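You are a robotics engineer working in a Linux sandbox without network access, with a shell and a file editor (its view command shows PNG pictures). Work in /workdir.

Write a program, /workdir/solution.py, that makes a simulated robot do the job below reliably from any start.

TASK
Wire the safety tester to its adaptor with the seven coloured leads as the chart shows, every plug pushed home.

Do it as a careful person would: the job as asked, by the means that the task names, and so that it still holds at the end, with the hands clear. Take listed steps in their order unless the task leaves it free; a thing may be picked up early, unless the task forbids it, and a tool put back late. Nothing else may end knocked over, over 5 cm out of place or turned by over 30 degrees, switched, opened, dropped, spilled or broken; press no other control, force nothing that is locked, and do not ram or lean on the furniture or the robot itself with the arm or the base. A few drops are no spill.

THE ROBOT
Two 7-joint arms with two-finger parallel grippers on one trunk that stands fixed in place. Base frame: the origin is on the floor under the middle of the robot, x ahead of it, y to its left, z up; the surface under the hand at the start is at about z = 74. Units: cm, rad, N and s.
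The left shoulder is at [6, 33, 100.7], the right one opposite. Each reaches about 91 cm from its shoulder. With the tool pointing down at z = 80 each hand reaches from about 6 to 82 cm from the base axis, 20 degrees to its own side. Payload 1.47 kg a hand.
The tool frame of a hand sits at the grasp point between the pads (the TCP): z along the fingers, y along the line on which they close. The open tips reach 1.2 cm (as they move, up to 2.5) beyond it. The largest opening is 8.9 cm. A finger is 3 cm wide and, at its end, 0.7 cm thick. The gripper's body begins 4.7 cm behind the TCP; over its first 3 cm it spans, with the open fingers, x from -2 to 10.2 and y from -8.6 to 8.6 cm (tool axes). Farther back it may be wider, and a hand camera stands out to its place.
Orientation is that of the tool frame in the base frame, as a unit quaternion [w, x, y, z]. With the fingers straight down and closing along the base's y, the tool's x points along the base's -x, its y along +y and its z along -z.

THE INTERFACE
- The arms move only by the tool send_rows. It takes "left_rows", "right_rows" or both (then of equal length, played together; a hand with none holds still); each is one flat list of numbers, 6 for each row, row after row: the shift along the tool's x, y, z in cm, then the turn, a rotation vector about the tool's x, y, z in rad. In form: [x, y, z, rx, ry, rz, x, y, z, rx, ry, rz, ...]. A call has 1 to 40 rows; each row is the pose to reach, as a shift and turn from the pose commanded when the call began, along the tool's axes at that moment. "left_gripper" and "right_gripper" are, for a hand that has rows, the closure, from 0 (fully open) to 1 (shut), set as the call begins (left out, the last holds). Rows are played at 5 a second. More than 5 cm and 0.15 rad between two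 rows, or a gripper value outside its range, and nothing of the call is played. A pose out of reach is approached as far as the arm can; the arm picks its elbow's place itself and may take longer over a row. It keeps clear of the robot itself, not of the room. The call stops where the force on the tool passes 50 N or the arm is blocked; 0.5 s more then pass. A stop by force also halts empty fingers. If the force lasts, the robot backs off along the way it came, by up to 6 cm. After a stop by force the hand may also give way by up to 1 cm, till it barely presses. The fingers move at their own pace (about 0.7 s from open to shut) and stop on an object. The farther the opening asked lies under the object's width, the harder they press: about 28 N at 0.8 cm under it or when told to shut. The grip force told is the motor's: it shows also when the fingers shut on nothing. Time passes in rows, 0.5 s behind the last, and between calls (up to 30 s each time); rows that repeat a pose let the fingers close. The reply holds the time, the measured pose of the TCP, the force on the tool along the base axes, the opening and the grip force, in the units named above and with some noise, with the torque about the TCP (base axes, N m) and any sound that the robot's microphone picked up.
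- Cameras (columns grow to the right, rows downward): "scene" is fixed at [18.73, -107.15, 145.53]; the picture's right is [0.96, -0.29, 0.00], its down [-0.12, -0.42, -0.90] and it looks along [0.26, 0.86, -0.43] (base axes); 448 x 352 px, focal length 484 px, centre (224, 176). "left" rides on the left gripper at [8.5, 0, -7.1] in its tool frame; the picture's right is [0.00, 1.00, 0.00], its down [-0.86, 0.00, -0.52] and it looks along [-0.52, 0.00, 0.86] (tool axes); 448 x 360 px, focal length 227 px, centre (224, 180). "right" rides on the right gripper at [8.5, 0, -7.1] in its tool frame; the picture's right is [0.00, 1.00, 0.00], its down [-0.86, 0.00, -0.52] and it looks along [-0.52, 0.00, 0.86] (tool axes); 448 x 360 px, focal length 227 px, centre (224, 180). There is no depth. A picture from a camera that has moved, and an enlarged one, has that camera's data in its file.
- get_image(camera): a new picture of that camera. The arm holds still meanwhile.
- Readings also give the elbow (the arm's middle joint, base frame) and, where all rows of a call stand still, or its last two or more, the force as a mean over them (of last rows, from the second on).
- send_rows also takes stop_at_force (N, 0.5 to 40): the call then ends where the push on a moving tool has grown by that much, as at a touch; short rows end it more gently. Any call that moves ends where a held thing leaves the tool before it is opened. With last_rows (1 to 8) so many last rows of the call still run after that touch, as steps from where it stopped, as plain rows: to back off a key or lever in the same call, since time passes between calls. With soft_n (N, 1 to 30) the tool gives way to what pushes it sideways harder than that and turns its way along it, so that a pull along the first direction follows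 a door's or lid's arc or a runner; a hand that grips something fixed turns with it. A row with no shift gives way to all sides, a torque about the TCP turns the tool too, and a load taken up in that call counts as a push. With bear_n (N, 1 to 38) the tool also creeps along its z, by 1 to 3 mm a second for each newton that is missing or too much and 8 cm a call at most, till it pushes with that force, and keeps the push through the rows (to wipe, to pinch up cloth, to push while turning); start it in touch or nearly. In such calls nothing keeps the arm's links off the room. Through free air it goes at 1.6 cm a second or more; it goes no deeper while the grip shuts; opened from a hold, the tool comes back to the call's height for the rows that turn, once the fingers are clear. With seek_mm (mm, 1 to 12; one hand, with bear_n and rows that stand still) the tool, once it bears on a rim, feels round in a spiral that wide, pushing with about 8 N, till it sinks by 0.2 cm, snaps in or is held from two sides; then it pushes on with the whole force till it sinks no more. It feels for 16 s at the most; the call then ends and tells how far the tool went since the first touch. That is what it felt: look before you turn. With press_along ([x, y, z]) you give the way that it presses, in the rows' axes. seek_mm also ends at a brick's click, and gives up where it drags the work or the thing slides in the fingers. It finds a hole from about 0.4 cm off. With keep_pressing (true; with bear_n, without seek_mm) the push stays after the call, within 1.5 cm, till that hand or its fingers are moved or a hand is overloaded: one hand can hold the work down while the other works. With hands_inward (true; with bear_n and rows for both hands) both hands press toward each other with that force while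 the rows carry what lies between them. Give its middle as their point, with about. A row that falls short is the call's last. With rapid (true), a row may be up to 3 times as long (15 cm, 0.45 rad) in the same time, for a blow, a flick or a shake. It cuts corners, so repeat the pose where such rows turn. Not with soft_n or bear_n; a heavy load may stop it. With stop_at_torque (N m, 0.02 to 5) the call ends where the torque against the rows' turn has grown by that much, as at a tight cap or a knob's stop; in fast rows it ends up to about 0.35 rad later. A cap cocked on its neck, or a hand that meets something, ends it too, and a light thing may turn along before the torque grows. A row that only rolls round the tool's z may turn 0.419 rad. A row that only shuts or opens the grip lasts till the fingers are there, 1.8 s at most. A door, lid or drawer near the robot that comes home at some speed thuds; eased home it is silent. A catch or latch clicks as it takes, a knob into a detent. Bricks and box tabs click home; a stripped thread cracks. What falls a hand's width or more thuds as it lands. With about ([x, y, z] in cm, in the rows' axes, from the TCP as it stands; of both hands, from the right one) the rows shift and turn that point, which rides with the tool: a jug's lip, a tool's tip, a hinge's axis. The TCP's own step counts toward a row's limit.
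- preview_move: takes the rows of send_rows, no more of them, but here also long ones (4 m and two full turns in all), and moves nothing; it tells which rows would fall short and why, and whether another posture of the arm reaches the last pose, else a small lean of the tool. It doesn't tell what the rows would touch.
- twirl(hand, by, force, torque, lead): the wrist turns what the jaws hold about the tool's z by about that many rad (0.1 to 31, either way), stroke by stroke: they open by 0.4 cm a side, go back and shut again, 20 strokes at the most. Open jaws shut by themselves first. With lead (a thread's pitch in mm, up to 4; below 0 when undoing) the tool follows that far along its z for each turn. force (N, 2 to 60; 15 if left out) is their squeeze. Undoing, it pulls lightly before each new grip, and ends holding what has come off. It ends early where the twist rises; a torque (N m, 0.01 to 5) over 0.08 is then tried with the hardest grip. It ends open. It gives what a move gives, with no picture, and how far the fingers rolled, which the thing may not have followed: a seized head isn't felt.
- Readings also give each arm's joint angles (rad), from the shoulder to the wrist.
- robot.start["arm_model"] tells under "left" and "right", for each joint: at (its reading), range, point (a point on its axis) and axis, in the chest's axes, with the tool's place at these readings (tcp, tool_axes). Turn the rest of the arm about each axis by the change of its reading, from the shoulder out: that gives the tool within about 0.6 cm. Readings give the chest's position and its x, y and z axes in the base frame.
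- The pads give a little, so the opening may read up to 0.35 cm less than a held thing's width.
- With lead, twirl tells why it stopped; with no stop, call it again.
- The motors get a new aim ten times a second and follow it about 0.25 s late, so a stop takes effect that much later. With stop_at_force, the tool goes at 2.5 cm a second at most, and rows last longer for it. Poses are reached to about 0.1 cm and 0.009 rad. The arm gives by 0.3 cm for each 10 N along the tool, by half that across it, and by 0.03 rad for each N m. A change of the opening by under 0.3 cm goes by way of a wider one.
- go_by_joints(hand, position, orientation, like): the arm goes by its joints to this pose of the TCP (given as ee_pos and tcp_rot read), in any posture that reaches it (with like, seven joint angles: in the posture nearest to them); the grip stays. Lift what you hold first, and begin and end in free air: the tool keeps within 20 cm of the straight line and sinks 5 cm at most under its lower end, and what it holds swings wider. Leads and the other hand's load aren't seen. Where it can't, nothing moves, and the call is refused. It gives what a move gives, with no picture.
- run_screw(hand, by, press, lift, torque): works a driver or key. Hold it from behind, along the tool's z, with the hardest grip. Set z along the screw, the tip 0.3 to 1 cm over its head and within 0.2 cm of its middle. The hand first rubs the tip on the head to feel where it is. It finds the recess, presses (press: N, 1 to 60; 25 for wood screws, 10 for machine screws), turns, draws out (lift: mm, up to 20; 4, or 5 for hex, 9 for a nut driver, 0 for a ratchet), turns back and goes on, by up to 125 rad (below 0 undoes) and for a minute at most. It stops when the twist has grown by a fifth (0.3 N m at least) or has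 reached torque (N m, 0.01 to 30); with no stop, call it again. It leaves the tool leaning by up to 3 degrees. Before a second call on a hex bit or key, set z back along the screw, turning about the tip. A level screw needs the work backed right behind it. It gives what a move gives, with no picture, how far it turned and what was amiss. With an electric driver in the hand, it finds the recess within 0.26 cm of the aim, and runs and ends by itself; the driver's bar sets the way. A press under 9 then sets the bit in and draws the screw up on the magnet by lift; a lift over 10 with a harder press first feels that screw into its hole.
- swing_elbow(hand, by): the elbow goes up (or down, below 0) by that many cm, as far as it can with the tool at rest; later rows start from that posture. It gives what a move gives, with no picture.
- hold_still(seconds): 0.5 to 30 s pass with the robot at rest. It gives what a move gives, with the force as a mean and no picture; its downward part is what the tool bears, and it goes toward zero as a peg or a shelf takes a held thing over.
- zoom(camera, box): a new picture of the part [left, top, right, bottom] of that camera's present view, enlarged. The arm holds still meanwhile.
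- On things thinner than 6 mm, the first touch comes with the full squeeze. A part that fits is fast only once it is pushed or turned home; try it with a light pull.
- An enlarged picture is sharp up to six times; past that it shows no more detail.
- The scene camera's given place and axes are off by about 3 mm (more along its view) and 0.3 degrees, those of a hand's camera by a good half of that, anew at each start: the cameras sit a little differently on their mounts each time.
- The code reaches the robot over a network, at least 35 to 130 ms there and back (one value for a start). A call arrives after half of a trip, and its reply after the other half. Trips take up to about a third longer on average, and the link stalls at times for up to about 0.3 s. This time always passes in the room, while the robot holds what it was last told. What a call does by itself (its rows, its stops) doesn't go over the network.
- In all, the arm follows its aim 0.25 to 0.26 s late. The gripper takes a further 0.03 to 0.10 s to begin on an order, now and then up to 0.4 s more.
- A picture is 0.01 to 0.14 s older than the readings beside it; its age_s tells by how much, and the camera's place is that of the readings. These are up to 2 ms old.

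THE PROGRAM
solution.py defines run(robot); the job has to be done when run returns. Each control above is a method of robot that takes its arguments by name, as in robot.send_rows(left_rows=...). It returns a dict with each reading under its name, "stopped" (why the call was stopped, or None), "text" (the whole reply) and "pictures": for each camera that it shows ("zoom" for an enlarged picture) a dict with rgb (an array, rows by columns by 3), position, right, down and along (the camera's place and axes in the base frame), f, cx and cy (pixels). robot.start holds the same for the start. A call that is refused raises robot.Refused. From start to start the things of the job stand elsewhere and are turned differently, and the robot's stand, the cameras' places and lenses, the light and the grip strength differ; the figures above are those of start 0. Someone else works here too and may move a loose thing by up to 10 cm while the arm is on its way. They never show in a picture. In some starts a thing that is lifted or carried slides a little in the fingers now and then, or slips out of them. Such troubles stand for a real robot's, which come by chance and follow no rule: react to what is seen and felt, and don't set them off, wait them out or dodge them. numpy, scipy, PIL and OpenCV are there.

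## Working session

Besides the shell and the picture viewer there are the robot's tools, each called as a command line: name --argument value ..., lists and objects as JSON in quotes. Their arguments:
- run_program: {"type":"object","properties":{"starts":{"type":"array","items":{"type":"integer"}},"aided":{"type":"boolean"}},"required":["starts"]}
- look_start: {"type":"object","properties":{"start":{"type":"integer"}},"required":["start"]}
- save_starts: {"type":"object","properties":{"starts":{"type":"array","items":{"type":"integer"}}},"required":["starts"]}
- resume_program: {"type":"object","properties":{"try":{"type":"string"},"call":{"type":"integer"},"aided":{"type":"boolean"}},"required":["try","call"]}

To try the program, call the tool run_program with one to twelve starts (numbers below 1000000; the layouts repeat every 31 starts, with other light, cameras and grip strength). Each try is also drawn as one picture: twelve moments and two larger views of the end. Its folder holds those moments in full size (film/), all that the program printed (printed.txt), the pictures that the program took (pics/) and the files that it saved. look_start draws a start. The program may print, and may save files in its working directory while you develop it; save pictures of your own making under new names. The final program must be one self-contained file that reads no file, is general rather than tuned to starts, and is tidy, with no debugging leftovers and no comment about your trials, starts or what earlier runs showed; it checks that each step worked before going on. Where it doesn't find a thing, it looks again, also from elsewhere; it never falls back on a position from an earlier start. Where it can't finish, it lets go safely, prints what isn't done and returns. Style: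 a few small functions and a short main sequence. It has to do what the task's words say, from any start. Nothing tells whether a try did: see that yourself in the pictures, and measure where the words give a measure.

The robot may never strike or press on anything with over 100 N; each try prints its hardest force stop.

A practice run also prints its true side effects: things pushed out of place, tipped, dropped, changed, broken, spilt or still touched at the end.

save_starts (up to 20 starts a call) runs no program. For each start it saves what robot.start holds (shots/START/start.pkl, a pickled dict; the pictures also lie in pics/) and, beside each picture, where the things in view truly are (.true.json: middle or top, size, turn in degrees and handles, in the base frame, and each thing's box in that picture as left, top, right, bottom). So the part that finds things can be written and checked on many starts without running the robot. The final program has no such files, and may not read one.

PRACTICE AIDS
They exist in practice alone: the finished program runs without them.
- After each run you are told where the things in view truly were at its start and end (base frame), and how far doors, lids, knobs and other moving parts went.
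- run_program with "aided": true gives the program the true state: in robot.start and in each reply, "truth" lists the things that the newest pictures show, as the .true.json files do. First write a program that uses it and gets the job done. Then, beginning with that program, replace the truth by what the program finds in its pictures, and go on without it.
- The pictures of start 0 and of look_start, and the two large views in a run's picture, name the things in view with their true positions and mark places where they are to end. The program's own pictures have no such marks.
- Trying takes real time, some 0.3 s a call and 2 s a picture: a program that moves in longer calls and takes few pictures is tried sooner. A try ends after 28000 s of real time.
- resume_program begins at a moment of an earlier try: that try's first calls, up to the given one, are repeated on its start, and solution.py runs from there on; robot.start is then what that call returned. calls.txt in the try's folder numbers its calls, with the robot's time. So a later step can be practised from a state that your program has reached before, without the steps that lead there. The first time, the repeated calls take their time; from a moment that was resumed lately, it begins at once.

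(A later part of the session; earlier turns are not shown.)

```bash
cd /workdir && cat src/10_head.py src/20_see.py
```

```text
"""Wires the safety tester to its adaptor with the seven leads.

The leads lie in a row and are wired from the inside of that row outward. Plugs that an earlier
lead's cable would bury are first swung aside. Each plug is found with the hand cameras, carried
over and pushed in until it snaps home. One that no single hand can take all the way is passed on
over the bench, a hemmed-in one is drawn into the open. At the end every plug is pressed once more.
Lengths are in cm and angles in rad; a hand's pose is (x, y, z, yaw, lean).
"""
from collections import Counter
from contextlib import suppress
from functools import cached_property

import cv2
import numpy as np
from scipy.ndimage import map_coordinates, maximum_filter
from scipy.optimize import least_squares
from scipy.sparse.csgraph import breadth_first_order, minimum_spanning_tree
from scipy.spatial import KDTree
from scipy.spatial.transform import Rotation

# The chart: each lead's socket on the tester (L N PE HV RET TA TB) and on the adaptor (1 to 7).
TESTER = ("L", "N", "PE", "HV", "RET", "TA", "TB")
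CHART = {"brown": ("L", 3), "blue": ("N", 1), "green": ("PE", 5), "red": ("HV", 2),
         "black": ("RET", 7), "yellow": ("TA", 4), "white": ("TB", 6)}
HANDS = ("left", "right")
SIDE = {"left": 1, "right": -1}
OTHER = {"left": "right", "right": "left"}

# The boxes.
BENCH_Z = 74.0
SOCKET_PITCH, SOCKET_RISE, ROW_OFFSET = 2.8, 4.5, 12.0
SOCKET_Z = BENCH_Z + SOCKET_RISE
BOX_NAME = {"left": "tester", "right": "adaptor"}
BOX_HEIGHT = {"left": 12.2, "right": 9.0}
BOX_HALF_WIDTH, BOX_DEPTH = 11.3, 17.0

# A plug, measured from the middle of its body.
BODY_HALF, PIN = 1.38, 1.5
PLUG_Z, CABLE_Z = BENCH_Z + 0.6, BENCH_Z + 0.25

# The lead colours and bare metal, as log ratios of red, green and blue to the bench's wood.
TINTS = {"brown": (-0.13, -0.47, -0.57), "blue": (-1.02, -0.32, 0.54), "green": (-0.87, 0.13, -0.20),
         "red": (0.22, -0.79, -0.61), "black": (-0.95, -0.82, -0.58), "yellow": (0.30, 0.27, -0.68),
         "white": (0.30, 0.42, 0.66), "grey": (-0.22, -0.12, 0.06)}
MAY_LOOK_GREY, MAY_GLEAM = ("black", "white"), ("brown", "blue", "green", "black")
GAMMA = 2.2

# The gripper.
FULL_OPENING, FINGER_REACH = 8.9, 2.5
WORK_GAP, RELEASE_GAP, WIDE_GAP = 2.4, 2.0, 6.0
CABLE_WIDTH, BODY_WIDTH, BODY_DIAGONAL = 0.1, (1.0, 1.35), (1.6, 1.8)
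HOLDS = (-1.3, -2.0, 0.0, 1.9)   # where along a plug it may be gripped; only the first gets it into a socket
PICK_Z = BENCH_Z + FINGER_REACH + 0.4
PINCH_Z = BENCH_Z + FINGER_REACH + 0.12
LOW_Z, HOVER_Z, CLEAR_Z, SURVEY_Z = BENCH_Z + 10, BENCH_Z + 12.5, BENCH_Z + 17, BENCH_Z + 36

# Forces in N: one that ends a guarded move before a plug can pop out, and two that seat a plug.
GENTLE, FIRM, HARD = 5, 17, 22

# A cable's length, how far apart its plugs may be before one drags the other, and how far behind
# a plug it stays put when the plug is swung.
CABLE, SLACK, LEG = 43.0, 39.0, 17.0

# The arms, with the tool pointing down.
SHOULDER, NEAREST = (6.0, 33.0), 24.0
EASY_TURN, MOST_TURN, MOST_SKEW = 0.15, 4.5, 0.3
EASY_POSTURE = [0.35, -0.6, 0.25, 2.2, 0.1, 1.5, -2.6]


def heading(yaw):
    return np.array([np.cos(yaw), np.sin(yaw), 0.0])


def turned(yaw, pitch=0.0):
    """Axes that point along yaw, raised at the front by pitch."""
    c, s, p, q = np.cos(yaw), np.sin(yaw), np.cos(pitch), np.sin(pitch)
    return np.array([[c * p, -s, -c * q], [s * p, c, -s * q], [q, 0.0, p]])


def wrap(angle):
    return (angle + np.pi) % (2 * np.pi) - np.pi


def lattice(xs, ys, zs):
    return np.stack(np.meshgrid(xs, ys, zs, indexing="ij"), -1).astype(float)


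def corners(xs, ys, zs):
    return lattice(xs, ys, zs).reshape(-1, 3)


def span(low, high, step):
    return np.linspace(low, high, round((high - low) / step) + 1)


def within(value, *ranges):
    return any(low < value < high for low, high in ranges)


def apart(a, b):
    return np.linalg.norm((np.asarray(a) - b)[..., :2], axis=-1)



# ---------------------------------------------------------------- pictures

class View:
    """A hand camera's picture, with the part that the fingers and the boxes leave free."""

    def __init__(self, picture, pose, gap, boxes=()):
        self.rgb = np.asarray(picture["rgb"], np.float32)
        self.origin = np.array(picture["position"], float)
        self.axes = np.array([picture[k] for k in ("right", "down", "along")], float)
        self.focal = picture["f"]
        self.centre = np.array([picture["cx"], picture["cy"]]) - 0.5
        self.clear = np.ones(self.rgb.shape[:2], np.float32)
        for part in finger_parts(gap):
            self.hide(self.clear, pose[:3] + part @ turned(pose[3], pose[4]).T)
        self.open = self.clear.copy()
        for part in (part for box in boxes for part in box.parts()):
            self.hide(self.open, part)
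        self.inset = cv2.distanceTransform(np.pad(self.open, 1).astype(np.uint8), cv2.DIST_L2, 3)[1:-1, 1:-1]

    def project(self, points):
        local = (np.asarray(points, float) - self.origin) @ self.axes.T
        return self.centre + self.focal * local[..., :2] / np.maximum(local[..., 2:], 1.0)

    def hide(self, mask, points):
        cv2.fillConvexPoly(mask, cv2.convexHull(np.round(self.project(points)).astype(np.int32)), 0)

    def sample(self, image, points):
        u, v = np.moveaxis(self.project(points), -1, 0)
        return map_coordinates(image, [v, u], order=1)

    def sharpness(self, points):
        """Pixels to a cm at these points; less near the rim of the free part, 0 beyond it."""
        scale = self.focal / np.linalg.norm(points - self.origin, axis=-1)
        return np.minimum(scale, self.sample(self.inset, points) / 3)

    @cached_property
    def shares(self):
        return classify(self.rgb, self.open > 0, self.focal / 20)


def finger_parts(gap):
    """Convex parts of both fingers and their linkage, in the axes of turned()."""
    parts = [corners((-2.2, 2.0), (-12, 12), (3.6, 5.0))]
    for side in (1, -1):
        across = side * (gap / 2 + np.array([-0.2, 0.95, 1.45, 2.2, 4.2]))
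        parts += [corners((-1.65, 1.65), across[[0, 1]], (-2.65, 2.0)),
                  corners((-1.6, 1.6), across[[0, 2]], (-0.9, 2.0)),
                  np.vstack([corners((-1.9, 1.9), across[[0, 3]], (0.4,)),
                             corners((-2.0, 2.0), across[[0, 4]], (4.0,))])]
    return parts


def chroma(logs):
    return np.stack([logs[0] - logs[1], logs[2] - logs[1]])


def wood_colour(logs, usable, reach):
    """The colour that bare wood has around each pixel."""
    hue = chroma(logs)
    woody = usable & (np.abs(hue[0] - 0.15) < 0.15) & (np.abs(hue[1] + 0.28) < 0.17) & (logs[1] > 3.9)
    if woody.sum() > 100:
        woody &= np.linalg.norm(hue - np.median(hue[:, woody], 1)[:, None, None], axis=0) < 0.08

    def blurred(image):
        small = cv2.resize(image, None, fx=0.25, fy=0.25, interpolation=cv2.INTER_AREA)
        return cv2.resize(cv2.GaussianBlur(small, (0, 0), reach / 4), image.shape[::-1]) + 0.01 * image.mean()

    weight = woody.astype(np.float32) + 1e-6
    return np.stack([blurred(plane * weight) / blurred(weight) for plane in logs])


def appearances():
    """How things may look, as (name, tint, part of the pixel, likelihood): plain, half on wood, or glossy."""
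    yield "wood", np.zeros(3), 1.0, 1.0
    for name, tint in TINTS.items():
        yield name, np.array(tint), 1.0, 1.0
        yield name, np.log((1 + np.exp(tint)) / 2), 0.5, 0.25
        if name in MAY_GLEAM:
            sheen = GAMMA * np.array(TINTS["white"]) + np.log(0.14)
            yield name, np.logaddexp(GAMMA * np.array(tint), sheen) / GAMMA, 1.0, 0.4


def classify(rgb, usable, reach):
    """How much of each pixel is each tint, judged against the wood to cancel light and colour cast."""
    logs = np.moveaxis(np.log(cv2.GaussianBlur(rgb, (0, 0), 0.6) + 4), -1, 0).copy()
    wood = wood_colour(logs, usable, reach)
    shares = {name: 0.0 for name in (*TINTS, "wood")}
    for name, tint, part, likelihood in appearances():
        tint = tint.astype(np.float32)
        miss = logs - np.minimum(wood + tint[:, None, None], np.float32(np.log(259)))
        light = miss.mean(0)
        shade = {"wood": 0.3, "white": 0.22, "grey": 0.2}.get(name, 0.4)
        spread = float(0.05 + 0.14 * np.linalg.norm(chroma(tint)) + 0.13 * tint.mean() ** 2)
        cost = np.maximum(-light / shade, light / 0.2) ** 2 + (chroma(miss) ** 2).sum(0) / spread ** 2
        odds = likelihood * (1 + cost / 12) ** -8
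        shares[name] += odds * part
        shares["wood"] += odds * (1 - part)
    total = sum(shares.values())
    shares = {name: value / total for name, value in shares.items()}
    return {**shares, "leads": sum(shares[colour] for colour in CHART)}


# ---------------------------------------------------------------- the boxes

class Box:
    """The tester or the adaptor, given by the middle and the yaw of its row of sockets."""

    def __init__(self, side, middle, yaw=0.0):
        self.side, self.middle, self.yaw = side, np.array(middle, float), yaw
        self.filled = set()

    def place(self, local):
        return self.middle + np.asarray(local, float) @ turned(self.yaw).T

    def sockets(self):
        return self.place(corners(0, SOCKET_PITCH * np.arange(3, -4, -1), 0))

    def socket(self, colour):
        name, number = CHART[colour]
        return self.sockets()[TESTER.index(name) if self.side == "left" else number - 1]

    def plug(self, colour):
        """A lead's plug as it sits when it is home."""
        return Plug(colour, self.socket(colour) - BODY_HALF * heading(self.yaw), self.yaw)

    def parts(self):
        """Convex outlines of the case and of the plugs in it."""
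        half, top = BOX_HALF_WIDTH + 0.3, BOX_HEIGHT[self.side] + 0.3 - SOCKET_RISE
        case = self.place(corners((-0.3, BOX_DEPTH), (-half, half), (-SOCKET_RISE, top)))
        return [case] + [self.plug(colour).place(1.6 * BODY_SHAPE) for colour in self.filled]

    def distance(self, points):
        local = (points - self.middle) @ turned(self.yaw)
        beyond = np.stack([np.abs(local[..., 0] - BOX_DEPTH / 2) - BOX_DEPTH / 2,
                           np.abs(local[..., 1]) - BOX_HALF_WIDTH,
                           local[..., 2] + SOCKET_RISE - BOX_HEIGHT[self.side]], -1)
        return np.linalg.norm(np.maximum(beyond, 0), axis=-1)


def spot_boxes(views):
    """Rough places of both boxes: where fourteen dark discs stand in line on a light panel."""
    grid = lattice(span(44, 82, 0.25), span(-48, 52, 0.2), SOCKET_Z)[:, :, 0]
    discs, seen = 0.0, 1e-3
    for view in views:
        light = np.log(view.rgb.mean(-1) + 10)
        inside = np.max([view.sample(light, grid + (0, *at))
                         for at in ((0.5, 0), (-0.5, 0), (0, 0.5), (0, -0.5))], 0)
        around = np.min([view.sample(light, grid + (0, *at)) for at in ((1.4, 0), (-1.4, 0), (0, -1.3))], 0)
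        free = view.sample(view.clear, grid)
        discs, seen = discs + free * np.clip(around - inside, -0.1, 0.6), seen + free
    steps = [round((SIDE[side] * ROW_OFFSET + k * SOCKET_PITCH) / 0.2) for side in SIDE for k in range(-3, 4)]
    score = np.mean([np.roll(discs / seen, -step, 1) for step in steps], 0)
    i, j = np.unravel_index(score.argmax(), score.shape)
    if score[i, j] < 0.15:
        return None
    return {side: Box(side, grid[i, j] + (0, SIDE[side] * ROW_OFFSET, 0)) for side in SIDE}


def measure_box(view, box):
    """Fits the row of sockets to a close picture; None if the picture doesn't bear it out."""
    grey = view.rgb.mean(-1)
    patch = corners(0, *[span(-1.2, 1.2, 0.04)] * 2) @ turned(box.yaw).T
    pixels = []
    for socket in box.sockets():
        for _ in range(6):
            level = view.sample(grey, socket + patch)
            dark, light = np.percentile(level, (10, 80))
            weight = np.clip((0.7 * light + 0.3 * dark - level) / (0.4 * (light - dark) + 1), 0, 1)
            weight *= np.linalg.norm(patch, axis=1) < 0.92
            socket = socket + weight @ patch / (weight.sum() + 1e-6)
        pixels.append(view.project(socket))
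    fit = least_squares(lambda p: (view.project(Box(box.side, p[:3], p[3]).sockets()) - pixels).ravel(),
                        [*box.middle, box.yaw])
    error = np.abs(fit.fun).max() * np.linalg.norm(box.middle - view.origin) / view.focal
    if error > 0.12 or np.linalg.norm(fit.x[:3] - box.middle) > 1.5:
        return None
    return Box(box.side, (*fit.x[:2], SOCKET_Z), fit.x[3])


# ---------------------------------------------------------------- the leads

class Plug:
    """The middle of a plug's body, the way its pin points and how well a picture bore that out."""

    def __init__(self, colour, at, yaw, match=0.0):
        self.colour, self.at, self.yaw, self.match = colour, np.array(at, float), wrap(yaw), match

    def place(self, local):
        return self.at + np.asarray(local, float) @ turned(self.yaw).T


def cone(start, end, first, last):
    ring = np.array([(0, np.cos(a), np.sin(a)) for a in np.arange(8) * np.pi / 4])
    return np.vstack([ring * first + (start, 0, 0), ring * last + (end, 0, 0)])


BODY_SHAPE = corners((-BODY_HALF, BODY_HALF), (-0.58, 0.58), (-0.55, 0.55))
COLOURED_SHAPE = (BODY_SHAPE, cone(-BODY_HALF, -2.15, 0.38, 0.27), cone(-2.15, -3.6, 0.19, 0.19))
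PIN_SHAPE = cone(BODY_HALF, BODY_HALF + PIN, 0.18, 0.15)
FIT_STEPS = (0.3, 0.3, 0.16)


class Patch:
    """A square of a picture, seen as from straight above, on which a plug's outline is tried."""
    CELL, SIZE = 0.07, 160

    def __init__(self, view, at, colour):
        self.view, self.at, self.colour = view, np.array(at, float), colour
        steps = (np.arange(self.SIZE) - self.SIZE / 2) * self.CELL
        self.grid = self.at + lattice(steps, steps, 0)[:, :, 0]
        seen = view.sample(view.open, self.grid)
        own, leads, grey = (seen * view.sample(view.shares[name], self.grid) for name in (colour, "leads", "grey"))
        self.body = own - (seen - leads) - 0.3 * (leads - own) + grey * (colour in MAY_LOOK_GREY)
        self.pin = 0.5 * grey - own

    def cover(self, parts, *plugs):
        mask = np.zeros((self.SIZE, self.SIZE), np.uint8)
        for points in (plug.place(part) for plug in plugs for part in parts):
            rays = points - self.view.origin
            flat = self.view.origin + rays * (self.at[2] - self.view.origin[2]) / rays[:, 2:] - self.at
            cells = (flat[:, 1::-1] / self.CELL + self.SIZE / 2) * 16
            cv2.fillConvexPoly(mask, cv2.convexHull(cells.astype(np.int32)), 1, shift=4)
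        return mask

    def posed(self, places):
        return [Plug(self.colour, (x, y, self.at[2]), yaw) for x, y, yaw in np.reshape(places, (-1, 3))]

    def score(self, places):
        """How well plugs at these places, each as x, y and yaw, explain the picture together."""
        plugs = self.posed(places)
        body = self.cover(COLOURED_SHAPE, *plugs)
        return self.body[body > 0].sum() + self.pin[self.cover([PIN_SHAPE], *plugs) > body].sum()

    def rated(self, places):
        """Plugs whose match is near 1 where the body is filled with the colour and the surroundings are not."""
        plugs = self.posed(places)
        near = cv2.dilate(self.cover([BODY_SHAPE], *plugs), np.ones((7, 7)))
        for plug in plugs:
            body = self.cover([BODY_SHAPE], plug)
            core, far = cv2.erode(body, np.ones((3, 3))), cv2.dilate(body, np.ones((21, 21)))
            plug.match = self.body[core > 0].mean() - np.maximum(self.body[far > near], 0).mean()
        return plugs

    def fit(self):
        """The plug that best explains the middle of the square."""
        rough = max((np.array([*self.at[:2], yaw]) for yaw in np.arange(16) * np.pi / 8), key=self.score)
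        return self.rated(max(climb(self.score, rough + (0, 0, flip), FIT_STEPS) for flip in (0, np.pi))[1])[0]

    def candidates(self, count):
        """The best places for a single plug anywhere in the square, as score, x, y and yaw."""
        found = []
        for model in self.posed([(*self.at[:2], yaw) for yaw in np.arange(32) * np.pi / 16]):
            scores = sum(cv2.filter2D(worth, -1, self.cover(parts, model).astype(np.float32))
                         for worth, parts in ((self.body, COLOURED_SHAPE), (self.pin, [PIN_SHAPE])))
            peaks = np.argwhere(scores == maximum_filter(scores, 9))
            found += [(scores[i, j], *self.grid[i, j, :2], model.yaw) for i, j in peaks]
        return np.array(sorted(found)[-count:])

    def fit_twins(self, plug):
        """Two plugs in touch if they explain much more than a fitted one does, else that one."""
        tries = self.candidates(60)
        covers = np.array([self.cover(COLOURED_SHAPE, one).ravel() for one in self.posed(tries[:, 1:])], np.float32)
        together = tries[:, :1] + tries[:, 0] - covers * np.maximum(self.body, 0).ravel() @ covers.T
        pair = tries[list(np.unravel_index(together.argmax(), together.shape)), 1:]
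        value, places = climb(self.score, pair.ravel(), FIT_STEPS * 2)
        return self.rated(places) if value > 1.45 * self.score([*plug.at[:2], plug.yaw]) else [plug]


def climb(score, start, steps):
    """Pattern search for the highest score, with the steps halved three times."""
    best, value = np.array(start, float), score(start)
    for halving in range(4):
        for _ in range(8):
            before = value
            for step in np.vstack([np.diag(steps), -np.diag(steps)]) / 2 ** halving:
                tried = score(best + step)
                if tried > value:
                    best, value = best + step, tried
            if value == before:
                break
    return value, tuple(best)


def distinct(fits):
    """The fits that are borne out and don't overlap a better one, the best first."""
    found = []
    for plug in sorted(fits, key=lambda plug: -plug.match):
        if plug.match > 0.35 and all(apart(plug.at, other.at) > 0.9 for other in found):
            found.append(plug)
    return found


class Sight:
    """What several views show together; each point is taken from the one that shows it best."""
    CELL = 0.2

    def __init__(self, views, low, high, close=False):
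        self.views, self.close, self.found = views, close, {}
        self.grid = lattice(*(span(a, b, self.CELL) for a, b in zip(low, high)), PLUG_Z)[:, :, 0]

    def best(self, points):
        """The number of the best view of each point, -1 if none shows it."""
        return np.argmax([np.full(points.shape[:-1], 1e-3)] + [view.sharpness(points) for view in self.views], 0) - 1

    def share(self, name, points, best=None):
        best = self.best(points) if best is None else best
        shares = np.zeros(best.shape, np.float32)
        for number, view in enumerate(self.views):
            shares[best == number] = view.sample(view.shares[name], points[best == number])
        return shares

    def foreign(self, colour, points):
        return self.share("leads", points) - self.share(colour, points)

    @cached_property
    def source(self):
        return self.best(self.grid)

    def plan(self, name):
        return self.share(name, self.grid, self.source)

    @cached_property
    def bench(self):
        """The cells of the wooden top, the leads on it included; a close look shows nothing else."""
        if self.close:
            return np.ones(self.source.shape, np.uint8)
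        wood = cv2.morphologyEx((self.plan("wood") > 0.6).astype(np.uint8), cv2.MORPH_OPEN, np.ones((15, 15)))
        if wood.any():
            cv2.fillConvexPoly(wood, cv2.convexHull(cv2.findNonZero(wood)), 1)
        return wood

    @cached_property
    def margin(self):
        """How far each cell lies inside the bench's edge."""
        return cv2.distanceTransform(np.pad(self.bench, 1), cv2.DIST_L2, 3)[1:-1, 1:-1] * self.CELL

    def margin_at(self, at):
        return map_coordinates(self.margin, ((at[:2] - self.grid[0, 0, :2]) / self.CELL)[:, None], order=0)[0]

    def patch(self, colour, at):
        return Patch(self.views[max(self.best(at[None])[0], 0)], at, colour)

    def plugs(self, colour):
        """The plugs of a colour that lie on the bench, the best match first; a single one may touch its twin."""
        if colour not in self.found:
            tint = cv2.GaussianBlur(self.plan(colour) * self.bench, (0, 0), 2.4)
            seeds = np.argwhere((tint == maximum_filter(tint, 9)) & (tint > 0.45))
            seeds = sorted(map(tuple, seeds), key=lambda seed: -tint[seed])[:6]
            found = distinct([self.patch(colour, self.grid[seed]).fit() for seed in seeds])
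            if found and all(apart(plug.at, found[0].at) < 4 for plug in found):
                found = distinct(self.patch(colour, found[0].at).fit_twins(found[0])) or found
            self.found[colour] = found
        return self.found[colour]

    def far_end(self, colour, start):
        """Where a cable, traced from near a point across its gaps, ends: as a plug that points on."""
        cable = cv2.blur(self.plan(colour) * self.bench, (3, 3))[::3, ::3] > 0.25
        points = self.grid[::3, ::3][cable][:2000]
        points = points[(apart(points[:, None], points) < 2).sum(1) > 3]
        if len(points) < 8:
            return None
        gaps = apart(points[:, None], points)
        tree = minimum_spanning_tree(np.where(gaps < 15, gaps, 0))
        last = breadth_first_order(tree, apart(points, start).argmin(), directed=False)[0][-1]
        way = points[last] - points[gaps[last] < 4].mean(0)
        return Plug(colour, points[last], np.arctan2(way[1], way[0]))
```

```bash
cd /workdir && cat src/30_move.py src/40_plan.py
```

```text
# ---------------------------------------------------------------- moving

def bearing(hand, at):
    """The way from a hand's shoulder to a point, and how far that is on the level."""
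    dx, dy = at[0] - SHOULDER[0], at[1] - SIDE[hand] * SHOULDER[1]
    return np.arctan2(dy, dx), np.hypot(dx, dy)


def reach(z):
    """How far from its shoulder a hand gets at a height without quite stretching the arm."""
    return 7.6 + np.sqrt(max(63 ** 2 - (z - 76) ** 2, 0))


def wrist_turn(hand, pose):
    """How far a pose turns the wrist from near its stop; it has a whole turn's way from there."""
    return wrap(SIDE[hand] * (pose[3] - bearing(hand, pose)[0]) - 2) + 2


def reaches(hand, pose):
    return NEAREST < bearing(hand, pose)[1] < reach(pose[2]) and 0 < wrist_turn(hand, pose) < MOST_TURN


def pose_at(at, yaw=0.0, lean=0.0):
    return np.array([*at, yaw, lean], float)


def shifted(pose, ahead=0.0, left=0.0, up=0.0):
    return pose_at(pose[:3] + turned(pose[3]) @ (ahead, left, up), *pose[3:])


def at_height(pose, z):
    return shifted(pose, up=z - pose[2])


def eased(hand, pose):
    """A pose, turned outward as far as it takes to keep the wrist off its stop."""
    return pose + (0, 0, 0, SIDE[hand] * max(EASY_TURN - wrist_turn(hand, pose), 0), 0)


def glide(hand, start, end, count):
    """So many poses on a straight way, with the wrist turning evenly and the hand kept within reach."""
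    poses = np.linspace(start, end, count)
    for pose, turn in zip(poses, np.linspace(wrist_turn(hand, start), wrist_turn(hand, end), count)):
        way, far = bearing(hand, pose)
        pose[:4] = *pose[:3] - max(far - reach(pose[2]), 0) * heading(way), way + SIDE[hand] * turn
    return poses


def tool_axes(pose):
    return turned(pose[3], pose[4]) * (-1, 1, -1)


class Arms:
    """Moves the hands through poses and keeps the last readings."""

    def __init__(self, robot):
        self.robot, self.reading = robot, robot.start
        self.aim, self.goal = {}, {}
        self.wary = False       # while set, every move ends at a light pull
        self.strained = False   # set when a plug was heard to pop out or a move was stopped by force
        self.snapped = False    # set when a plug was heard to snap home
        self.resume()

    def ask(self, control, **arguments):
        reply = getattr(self.robot, control)(**arguments)
        self.strained |= "pop" in reply["text"] or "limit" in (reply.get("stopped") or "")
        self.snapped |= "snap" in reply["text"]
        return reply

    def frame(self, hand):
        w, x, y, z = self.reading[f"{hand}_tcp_rot"]
        return np.array(self.reading[f"{hand}_ee_pos"]), Rotation.from_quat([x, y, z, w]).as_matrix()

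    def pose(self, hand):
        at, axes = self.frame(hand)
        pose = pose_at(at, np.arctan2(-axes[0, 1], axes[1, 1]), np.arcsin(-axes[2, 0]))
        pose[3] = bearing(hand, at)[0] + SIDE[hand] * wrist_turn(hand, pose)
        return pose

    def gap(self, hand):
        return self.reading[f"{hand}_finger_gap"]

    def holds(self, hand):
        return CABLE_WIDTH < self.gap(hand) < BODY_DIAGONAL[1]

    def resume(self, hands=HANDS):
        """Goes on from where the hands are, as the robot does after a stop."""
        for hand in hands:
            self.aim[hand], self.goal[hand] = self.frame(hand), self.pose(hand)

    def mend_posture(self, poses):
        """Takes an arm that is wound up or has its elbow out to a pose in free air, in an easy posture."""
        for hand, pose in poses.items():
            joints = self.reading[f"{hand}_joint angles"]
            if (abs(joints[0] - EASY_POSTURE[0]) > 0.55 or joints[6] > 0) and self.goal[hand][2] > HOVER_Z:
                x, y, z, w = Rotation.from_matrix(tool_axes(pose)).as_quat().tolist()
                with suppress(self.robot.Refused):
                    self.reading = self.ask("go_by_joints", hand=hand, position=pose[:3].tolist(),
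                                            orientation=[w, x, y, z], like=EASY_POSTURE)
                self.resume([hand])

    def steps(self, hand, waypoints, step):
        poses = [self.goal[hand]]
        for pose in waypoints:
            for count in range(2, 200):
                part = glide(hand, poses[-1], pose, count)[1:]
                strides = np.diff([poses[-1], *part], axis=0) / (step, step, step, 0.13, 0.13)
                if max(np.linalg.norm(kind, axis=1).max() for kind in np.split(strides, [3], 1)) <= 1:
                    break
            poses += list(part)
        return poses[1:]

    def send(self, poses, gap, options):
        """One call with a row for each pose; False if it was cut short."""
        call = options or ({"stop_at_force": GENTLE} if self.wary else {})
        for hand, path in poses.items():
            at, axes = self.aim[hand]
            call = {**call, f"{hand}_rows": [float(value) for pose in path for value in (
                *axes.T @ (pose[:3] - at), *Rotation.from_matrix(axes.T @ tool_axes(pose)).as_rotvec())]}
            if gap is not None:
                call[f"{hand}_gripper"] = 1 - gap / FULL_OPENING
        self.reading = self.ask("send_rows", **call)
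        for hand, path in poses.items():
            self.aim[hand], self.goal[hand] = (path[-1][:3], tool_axes(path[-1])), path[-1]
        short = [hand for hand in poses if self.reading["stopped"] or "bear_n" in options
                 or np.linalg.norm((self.pose(hand) - self.goal[hand]) * (1, 1, 1, 10, 10)) > 1.5]
        self.resume(short)
        return not short

    def move_both(self, waypoints, gap=None, step=4.5, **options):
        paths = {hand: self.steps(hand, poses, step) for hand, poses in waypoints.items()}
        count = max(map(len, paths.values()))
        paths = {hand: path + path[-1:] * (count - len(path)) for hand, path in paths.items()}
        return all(self.send({hand: path[i:i + 23] for hand, path in paths.items()}, gap, options)
                   for i in range(0, count, 23))

    def move(self, hand, *waypoints, **options):
        return self.move_both({hand: waypoints}, **options)

    def approach(self, hand, *waypoints, **options):
        """Moves one hand while the other makes room for it."""
        other = OTHER[hand]
        aside, paths = self.raised(other), {hand: waypoints}
        room = max(SIDE[other] * pose[1] for pose in waypoints) + 30
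        if SIDE[other] * aside[1] < room:
            paths[other] = [eased(other, pose_at((aside[0], SIDE[other] * room, aside[2]), 0, aside[4]))]
        return self.move_both(paths, **options)

    def raised(self, hand):
        return at_height(self.goal[hand], max(self.goal[hand][2], CLEAR_Z))

    def trim(self, hand, pose):
        """Takes out what the arm's friction left of the way to a pose."""
        miss = np.array(pose[:3]) - self.pose(hand)[:3]
        if np.abs(miss).max() > 0.12:
            self.move(hand, self.goal[hand] + (*miss, 0, 0))

    def close_on(self, hand, pose):
        """Comes down on a pose and, unless something is in the way, shuts the fingers; gives their gap."""
        self.move(hand, shifted(pose, up=5), shifted(pose, up=2.5))
        self.trim(hand, shifted(pose, up=2.5))
        down = self.move(hand, at_height(self.goal[hand], pose[2]), stop_at_force=GENTLE)
        if down or self.pose(hand)[2] < pose[2] + 0.35:
            self.trim(hand, pose)
            self.move(hand, self.goal[hand], gap=0)
        NOTE('close_on gap %.2f' % self.gap(hand), self.reading[f"{hand}_force"])
        return self.gap(hand)

    def insert(self, hand, seat):
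        """Feels a held plug into the socket ahead and, failing that, pushes harder; true if it snapped home."""
        self.snapped = False
        self.move(hand, *[self.goal[hand]] * 3, bear_n=FIRM, press_along=[-1, 0, 0], seek_mm=7)
        ahead, left, up = (self.pose(hand) - seat)[:3] @ turned(seat[3])
        NOTE('seek', '-', '-', (self.pose(hand) - seat), self.snapped)
        if not self.snapped and -1 < ahead < 0.1 and np.hypot(left, up) < 0.55:
            self.unjam(hand, seat, ahead)
        if not self.snapped and self.holds(hand):
            self.press(hand, seat, HARD)
        return self.snapped

    def unjam(self, hand, seat, ahead):
        """Holds a half-way plug loosely, so that the socket sets it straight; takes it anew if it slipped out."""
        if self.holds(hand):
            self.move(hand, self.goal[hand], gap=self.gap(hand) - 0.05)
            self.resume([hand])
            self.move(hand, shifted(seat, ahead))
            self.move(hand, self.goal[hand], gap=0)
        if self.gap(hand) < BODY_WIDTH[0]:
            NOTE('regrip')
            self.move(hand, self.goal[hand], gap=WORK_GAP)
            if self.close_on(hand, shifted(seat, -1, up=-0.3)) < BODY_WIDTH[0]:
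                self.move(hand, self.goal[hand], gap=WORK_GAP)

    def press(self, hand, seat, force):
        """Pushes a held plug straight on until it goes no farther."""
        self.move(hand, shifted(self.goal[hand], seat[0] + 1.1 - self.goal[hand][0]), step=0.15, stop_at_force=force)
        self.goal[hand] = self.pose(hand)

    def let_go(self, hand, gap=WORK_GAP):
        """Opens the fingers and rises; if a cable has caught on them, goes back down and opens wide."""
        here = self.goal[hand]
        top, self.wary = at_height(here, CLEAR_Z + 10 * self.wary), False
        self.move(hand, here, gap=gap)
        for twist in (0, 0.8, -0.8):
            self.move(hand, shifted(here, up=2), top, stop_at_force=GENTLE)
            if not self.reading["stopped"]:
                return
            NOTE('hooked', twist)
            self.move(hand, eased(hand, shifted(here, up=3) + (0, 0, 0, twist, 0)), gap=WIDE_GAP, stop_at_force=FIRM)

    def set_down(self, hand):
        """Lowers what a hand holds as far as it will go, and lets go."""
        if self.holds(hand):
            self.move(hand, at_height(self.goal[hand], PICK_Z), stop_at_force=GENTLE)
        self.let_go(hand)

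    def park(self):
        """Sets down whatever a hand still holds and lifts both hands clear."""
        for hand in filter(self.holds, HANDS):
            self.set_down(hand)
        self.move_both({hand: [self.raised(hand), REST[hand]] for hand in HANDS})

    def look(self, hand, box, boxes=()):
        picture = self.ask("zoom", camera=hand, box=box)["pictures"]["zoom"]
        return View(picture, self.pose(hand), self.gap(hand), boxes)


REST = {hand: pose_at((42, SIDE[hand] * 20, BENCH_Z + 32)) for hand in HANDS}


# ---------------------------------------------------------------- planning

GRIPPER_SHAPE = np.vstack([corners((-1.6, 1.6), (-2.7, 2.7), (-2.5, 0)),
                           corners((-1, 1), (-6.5, -4.5, 4.5, 6.5), 4.2),
                           corners((-3, 0, 2.3), span(-5.2, 5.2, 2.6), (4.5, 8)),
                           corners((-10.3, -7, 3.5, 5.7), (-2, 0, 2), 7.6),
                           corners((-10.3, -7), (-1.5, 1.5), 4.7)])
SOCKET_ROOM = 8.0

# How near to a wired lead a loose plug may not stay, how far from it that plug is laid, and how
# much farther the outer one of a pair.
TOO_NEAR, ROOMY, OUTER = 3.5, 5.0, 4.5


def fits(hand, pose, boxes):
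    """Whether a hand gets to a pose on the bench without touching a box or the plugs in it."""
    shape = pose[:3] + GRIPPER_SHAPE @ turned(pose[3]).T
    return reaches(hand, pose) and all(
        box.distance(shape).min() > 0.5 and all(apart(pose[:3], box.socket(lead)) > SOCKET_ROOM for lead in box.filled)
        for box in boxes.values())


def grip_on(plug, flip=0.0, hold=HOLDS[0]):
    """The pose that holds a plug by its body, with the fingertips over lying cables."""
    return pose_at(plug.place((hold, 0, PICK_Z - PLUG_Z)), plug.yaw + flip)


def eased_grip(hand, plug, flip, hold):
    """That grip for a hand: if it has to be askew, it is turned about the part of the plug between the pads."""
    return shifted(eased(hand, grip_on(plug, flip, hold / 2)), np.cos(flip) * hold / 2)


def ways_to(pose, boxes, skew=MOST_SKEW):
    """The ways to put a hand on a pose, as (hand, pose, flip): if need be a little askew or turned about."""
    ways = []
    for flip in (0, np.pi):
        for hand in sorted(HANDS, key=lambda hand: bearing(hand, pose)[1]):
            near = eased(hand, pose + (0, 0, 0, flip, 0))
            if abs(near[3] - pose[3] - flip) < skew and fits(hand, near, boxes):
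                ways.append((hand, near, flip))
    return ways


def takers(seat):
    """The hands that reach a seated plug, the nearer first."""
    hands = sorted(HANDS, key=lambda hand: bearing(hand, seat)[1])
    return hands[:1] + [hand for hand in hands[1:] if bearing(hand, seat)[1] < reach(seat[2]) - 1.5]


def neighbours(sight, plug):
    return [other for colour in CHART for other in sight.plugs(colour) if apart(other.at, plug.at) > 0.9]


def hindrance(sight, plug, hold):
    """How much hinders a grip on that part of a plug: cables across it, a twin's too, and plugs under a fingertip."""
    top = np.vstack([corners(span(-1.1, 1.1, 0.1), (-0.25, 0, 0.25), 0.55), corners(span(-2.8, -1.8, 0.05), 0, 0.1)])
    across = sight.foreign(plug.colour, plug.place(top[np.abs(top[:, 0] - hold) < 1.9])) > 0.6
    along = span(-3.7, 2.3, 0.6)
    others = [other.place(corners(along, 0, 0)) for other in neighbours(sight, plug)]
    local = np.abs((np.reshape(others, (-1, len(along), 3)) - plug.place((hold, 0, 0))) @ turned(plug.yaw))
    near = (local[..., 0] < 1.8) & (local[..., 1] < np.where(along < -BODY_HALF, 1.0, 2.55))
    return 2 * (across.sum() // 4) + near.sum()


def has_colour(sight, colour, grip, flip, hold):
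    """Whether the plug in a grip shows this lead's colour rather than another's."""
    held = Plug(colour, shifted(grip, -hold * np.cos(flip), up=PLUG_Z - PICK_Z)[:3], grip[3] + flip)
    top = held.place(np.vstack([corners(span(-1.3, 1, 0.1), 0, 0.55), corners(span(-2.6, -1.4, 0.1), 0, 0.25)]))
    own = sight.share(colour, top) + sight.share("grey", top) * (colour in MAY_LOOK_GREY)
    NOTE('held own %.2f' % ((own - sight.foreign(colour, top)).mean() + 0.25))
    return (own - sight.foreign(colour, top)).mean() > 0.15


def clutter(sight, colour, pose):
    """The share of the bench between and under the fingers that cables take, but for the one along their middle."""
    window = corners(span(-1.8, 1.8, 0.15), span(-2, 2, 0.15), CABLE_Z - pose[2])
    points = pose[:3] + window @ turned(pose[3]).T
    return (sight.share("leads", points) - sight.share(colour, points) * (np.abs(window[:, 1]) < 0.7) > 0.5).mean()


def follow(sight, plug):
    """Points a cm apart on a plug's cable, each with the way back and for how many cm it was only guessed."""
    at, yaw, turns, guessed = plug.place((-2.3, 0, CABLE_Z - PLUG_Z)), plug.yaw, span(-0.6, 0.6, 0.06), 0
    while True:
        rays = at - np.array([np.outer(span(0.4, 2.4, 0.2), heading(yaw + turn)) for turn in turns])
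        evidence = sight.share(plug.colour, rays).mean(1) - 0.2 * turns ** 2
        guessed += evidence.max() < 0.1
        yaw += turns[evidence.argmax()]
        at = at - heading(yaw)
        yield at, yaw, guessed


def pinch_near(sight, colour, hand, pose, boxes):
    """The pose near a given one that has a cable, and no other, along the fingers; None if there is none."""
    def score(offset):
        near = shifted(pose, *offset[:2]) + (0, 0, 0, offset[2], 0)
        line = near[:3] + corners(span(-1.2, 1.2, 0.2), 0, CABLE_Z - PINCH_Z) @ turned(near[3]).T
        return sight.share(colour, line).mean() - 3 * clutter(sight, colour, near) - 0.05 * np.linalg.norm(offset), near

    scored = map(score, corners((-1.5, 0, 1.5), span(-2.7, 2.7, 0.18), span(-0.6, 0.6, 0.3)))
    return next((near for value, near in sorted(scored, key=lambda pair: -pair[0])
                 if value > 0.15 and fits(hand, near, boxes)), None)


def drape(boxes, colour):
    """Points that fill the part of the bench which a lead's cable encloses once both its plugs are in."""
    first, last = (boxes[side].socket(colour) for side in SIDE)
    sag = 0.59 * np.sqrt(CABLE ** 2 - apart(first, last) ** 2)
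    t = span(0, 1, 0.025)[:, None]
    row = first + (last - first) * t * t * (3 - 2 * t)
    return np.vstack(np.linspace(row, row - (3.5 + 3 * sag * t * (1 - t)) * heading(0), 16))[:, :2]


def clearance(boxes, colours, points):
    """How far points lie from what these leads enclose, and from the room a hand needs at their sockets."""
    clear = np.full(points.shape[:-1], np.inf)
    for colour in colours:
        clear = np.min([clear, KDTree(drape(boxes, colour)).query(points[..., :2])[0],
                        *(apart(points, box.socket(colour)) - 5 for box in boxes.values())], 0)
    return clear


def leeway(plug, socket, side, points):
    """How far points lie beside the way that a plug's cable takes to its socket, toward the other box."""
    way = socket - plug.place((-LEG, 0, 0))
    slope = way[1] / max(way[0], 15)
    offset = socket[1] - points[..., 1]
    return np.minimum(SIDE[side] * (offset + slope * (points[..., 0] - socket[0])) / np.hypot(1, slope),
                      SIDE[side] * offset + 3.5)


def inside_out(row):
    """Every order that begins anywhere in a row and goes on with the next one to either side."""
    if len(row) == 1:
        return [row]
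    return [order + row[:1] for order in inside_out(row[1:])] + [order + row[-1:] for order in inside_out(row[:-1])]


def wiring_order(boxes, plugs):
    """The order of the leads that takes the least swinging aside, and to which side each gives way."""
    middle = np.mean([box.middle[1] for box in boxes.values()])
    lane = {colour: np.mean([plug.place((-LEG / 2, 0, 0))[1] - middle for plug in plugs if plug.colour == colour]
                            or np.inf) for colour in CHART}
    buries = {colour: [plug for plug in plugs if clearance(boxes, [colour], plug.at) < TOO_NEAR] for colour in CHART}

    def sides(order):
        return {colour: 1 if lane[colour] > lane[order[0]] else -1 for colour in order}

    def effort(order):
        swung = {plug.colour for place, colour in enumerate(order) for plug in buries[colour]
                 if plug.colour in order[place + 1:]}
        loads = [sum(max(40 - away * lane[colour], 10) for colour in swung if sides(order)[colour] == away)
                 for away in (1, -1)]
        return np.linalg.norm(loads) + 0.1 * sum(abs(lane[colour]) for colour in order[:2])

    order = min(inside_out(sorted(CHART, key=lane.get)), key=effort)
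    return order, sides(order)


def tries_at(tried, at):
    return sum(apart(spot, at) < 2 for spot in tried)


class Errand:
    """A loose plug with the box that it belongs in, its lead's other plug and the leads that go in before.

    With a side to give way to (1 or -1), the plug is to be swung out of their way rather than put in.
    Spots where the lead was already tried in vain are shunned.
    """

    def __init__(self, sight, boxes, plug, side, partner, earlier, tried, away=0):
        self.sight, self.boxes, self.plug, self.side, self.partner = sight, boxes, plug, side, partner
        self.colour, self.earlier, self.tried, self.away = plug.colour, earlier, tried, away
        self.socket, self.anchor = boxes[side].socket(plug.colour), plug.place((-LEG, 0, 0))
        self.takers = HANDS if away else takers(grip_on(boxes[side].plug(self.colour)))
        self.ready = (not away and apart(partner.at, self.socket) < SLACK
                      and leeway(plug, self.socket, side, partner.at) > 1.5)
        self.failures = tries_at(tried, plug.at)

    def revised(self, plug):
        return Errand(self.sight, self.boxes, plug, self.side, self.partner, self.earlier, self.tried, self.away)

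    def direct(self, hand, flip):
        return self.ready and hand in self.takers and not flip

    def grip(self):
        """The best way to take the plug, as (hand, flip); None if there is none."""
        ways = [(hand, flip) for hand, _, flip in ways_to(grip_on(self.plug), self.boxes)]
        return min(ways, default=None, key=lambda way: self.takers.index(way[0]) if self.direct(*way) else 2)

    def course(self, points):
        """The way from the cable's anchor to points."""
        return np.arctan2(points[..., 1] - self.anchor[1], points[..., 0] - self.anchor[0])

    def open_places(self, toll, neatness):
        """Bare spots that no earlier lead will bury, the best first; neat ones leave the cable stretched."""
        sight, outward = self.sight, SIDE[self.side]
        taken = cv2.blur(sight.plan("leads") - 0.7 * sight.plan(self.colour), (31, 21))[::4, ::4]
        grid, margin = sight.grid[::4, ::4], sight.margin[::4, ::4]
        depth, y, leg = self.socket[0] - grid[..., 0], grid[..., 1], apart(grid, self.anchor)
        poses = (*np.moveaxis(grid, -1, 0), self.course(grid))
        wants = [(3, ROOMY + OUTER * (outward == self.away) - clearance(self.boxes, self.earlier, grid)),
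                 (0.3, 9 - margin), (3, 5 - margin), (0.5, 12 - depth), (2, outward * (self.partner.at[1] - y) + 3),
                 (0.5, apart(grid, self.partner.at) - SLACK + 2), (0.6 * neatness, LEG - 1 - leg),
                 (0.2 * neatness, leg - LEG - 1),
                 (20 * neatness, -np.max([wrist_turn(taker, poses) for taker in self.takers], 0)),
                 *((2, 5.5 - apart(grid, other.at)) for other in neighbours(sight, self.plug)),
                 *((1.5, 5 - apart(grid, spot)) for spot in self.tried)]
        if self.away:
            wants += [(1, self.away * (self.plug.at[1] - y)),
                      (15 * neatness, outward * wrap(self.course(self.partner.at) - self.course(grid)) + 0.2)]
        else:
            other = OTHER[self.side]
            wants += [(2, 5.5 - leeway(self.partner, self.boxes[other].socket(self.colour), other, grid))]
        unmet = sum(weight * np.maximum(lack, 0) for weight, lack in wants)
        cost = unmet + 20 * taken + toll * apart(grid, self.plug.at)
        return grid.reshape(-1, 3)[np.argsort(cost, axis=None)[:1500]]

    def resting_pose(self, hand, flip, hold):
        """Where a hand lays the plug down so that it can be taken to its socket from there."""
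        for at in self.open_places(0.12, 1):
            for most in (1.3, 1.0, 0.7, 0.4, 0):
                laid = Plug(self.colour, at, np.clip(self.course(at), -most, most))
                pose = grip_on(laid, flip, hold)
                if (fits(hand, pose, self.boxes) and wrist_turn(hand, pose) > EASY_TURN
                        and any(reaches(taker, shifted(grip_on(laid), 3)) for taker in self.takers)):
                    return pose
        return None

    def pinches(self, most):
        """Free stretches of the cable up to that far behind the plug, as (hand, pose, flip, length)."""
        options = []
        for length, (at, yaw, guessed) in zip(range(3, most), follow(self.sight, self.plug)):
            pose = pose_at((*at[:2], PINCH_Z), yaw)
            cost = (60 * clutter(self.sight, self.colour, pose) + 0.2 * abs(length - 4) + 4 * guessed
                    + 3 * max(3 - self.sight.margin_at(at), 0) + 6 * tries_at(self.tried, at))
            options += [(cost + 0.3 * way[2], *way, length) for way in ways_to(pose, self.boxes)]
        return [option[1:] for option in sorted(options, key=lambda option: option[0])]

    def tow_places(self, short):
        """Where to trail the plug: just a little back along its cable, or out to a bare spot."""
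        if short:
            turns = sorted(span(-1.2, 1.2, 0.2), key=abs)
            places = [self.plug.at - far * heading(self.plug.yaw + turn) for far in (4, 6, 8) for turn in turns]
            others = neighbours(self.sight, self.plug)
            return [at for at in places if all(apart(at, other.at) > 3.5 for other in others)]
        return [at for at in self.open_places(0.15, 0) if apart(at, self.plug.at) > (6 if self.plug.match else 12)]

    def tow(self, places, hand, pinch, flip, length):
        """The way of a hand that trails the plug, on that length of its cable, to the first place that will do."""
        start = eased(hand, shifted(pinch, -2 * np.cos(flip), up=2))
        for at in places:
            way = self.plug.at - at
            laid = Plug(self.colour, at, np.arctan2(way[1], way[0]))
            end = pose_at(laid.place((-length, 0, start[2] - PLUG_Z)), laid.yaw + flip)
            if self.sight.margin_at(end) < 3 or not ways_to(grip_on(laid), self.boxes, skew=0.05):
                continue
            path = glide(hand, start, end, 6)
            if abs(path[-1, 3] - path[0, 3]) < 2.5 and all(fits(hand, pose, self.boxes) for pose in (*path, end)):
                return [start, shifted(end, up=-0.7)]
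        return None
```

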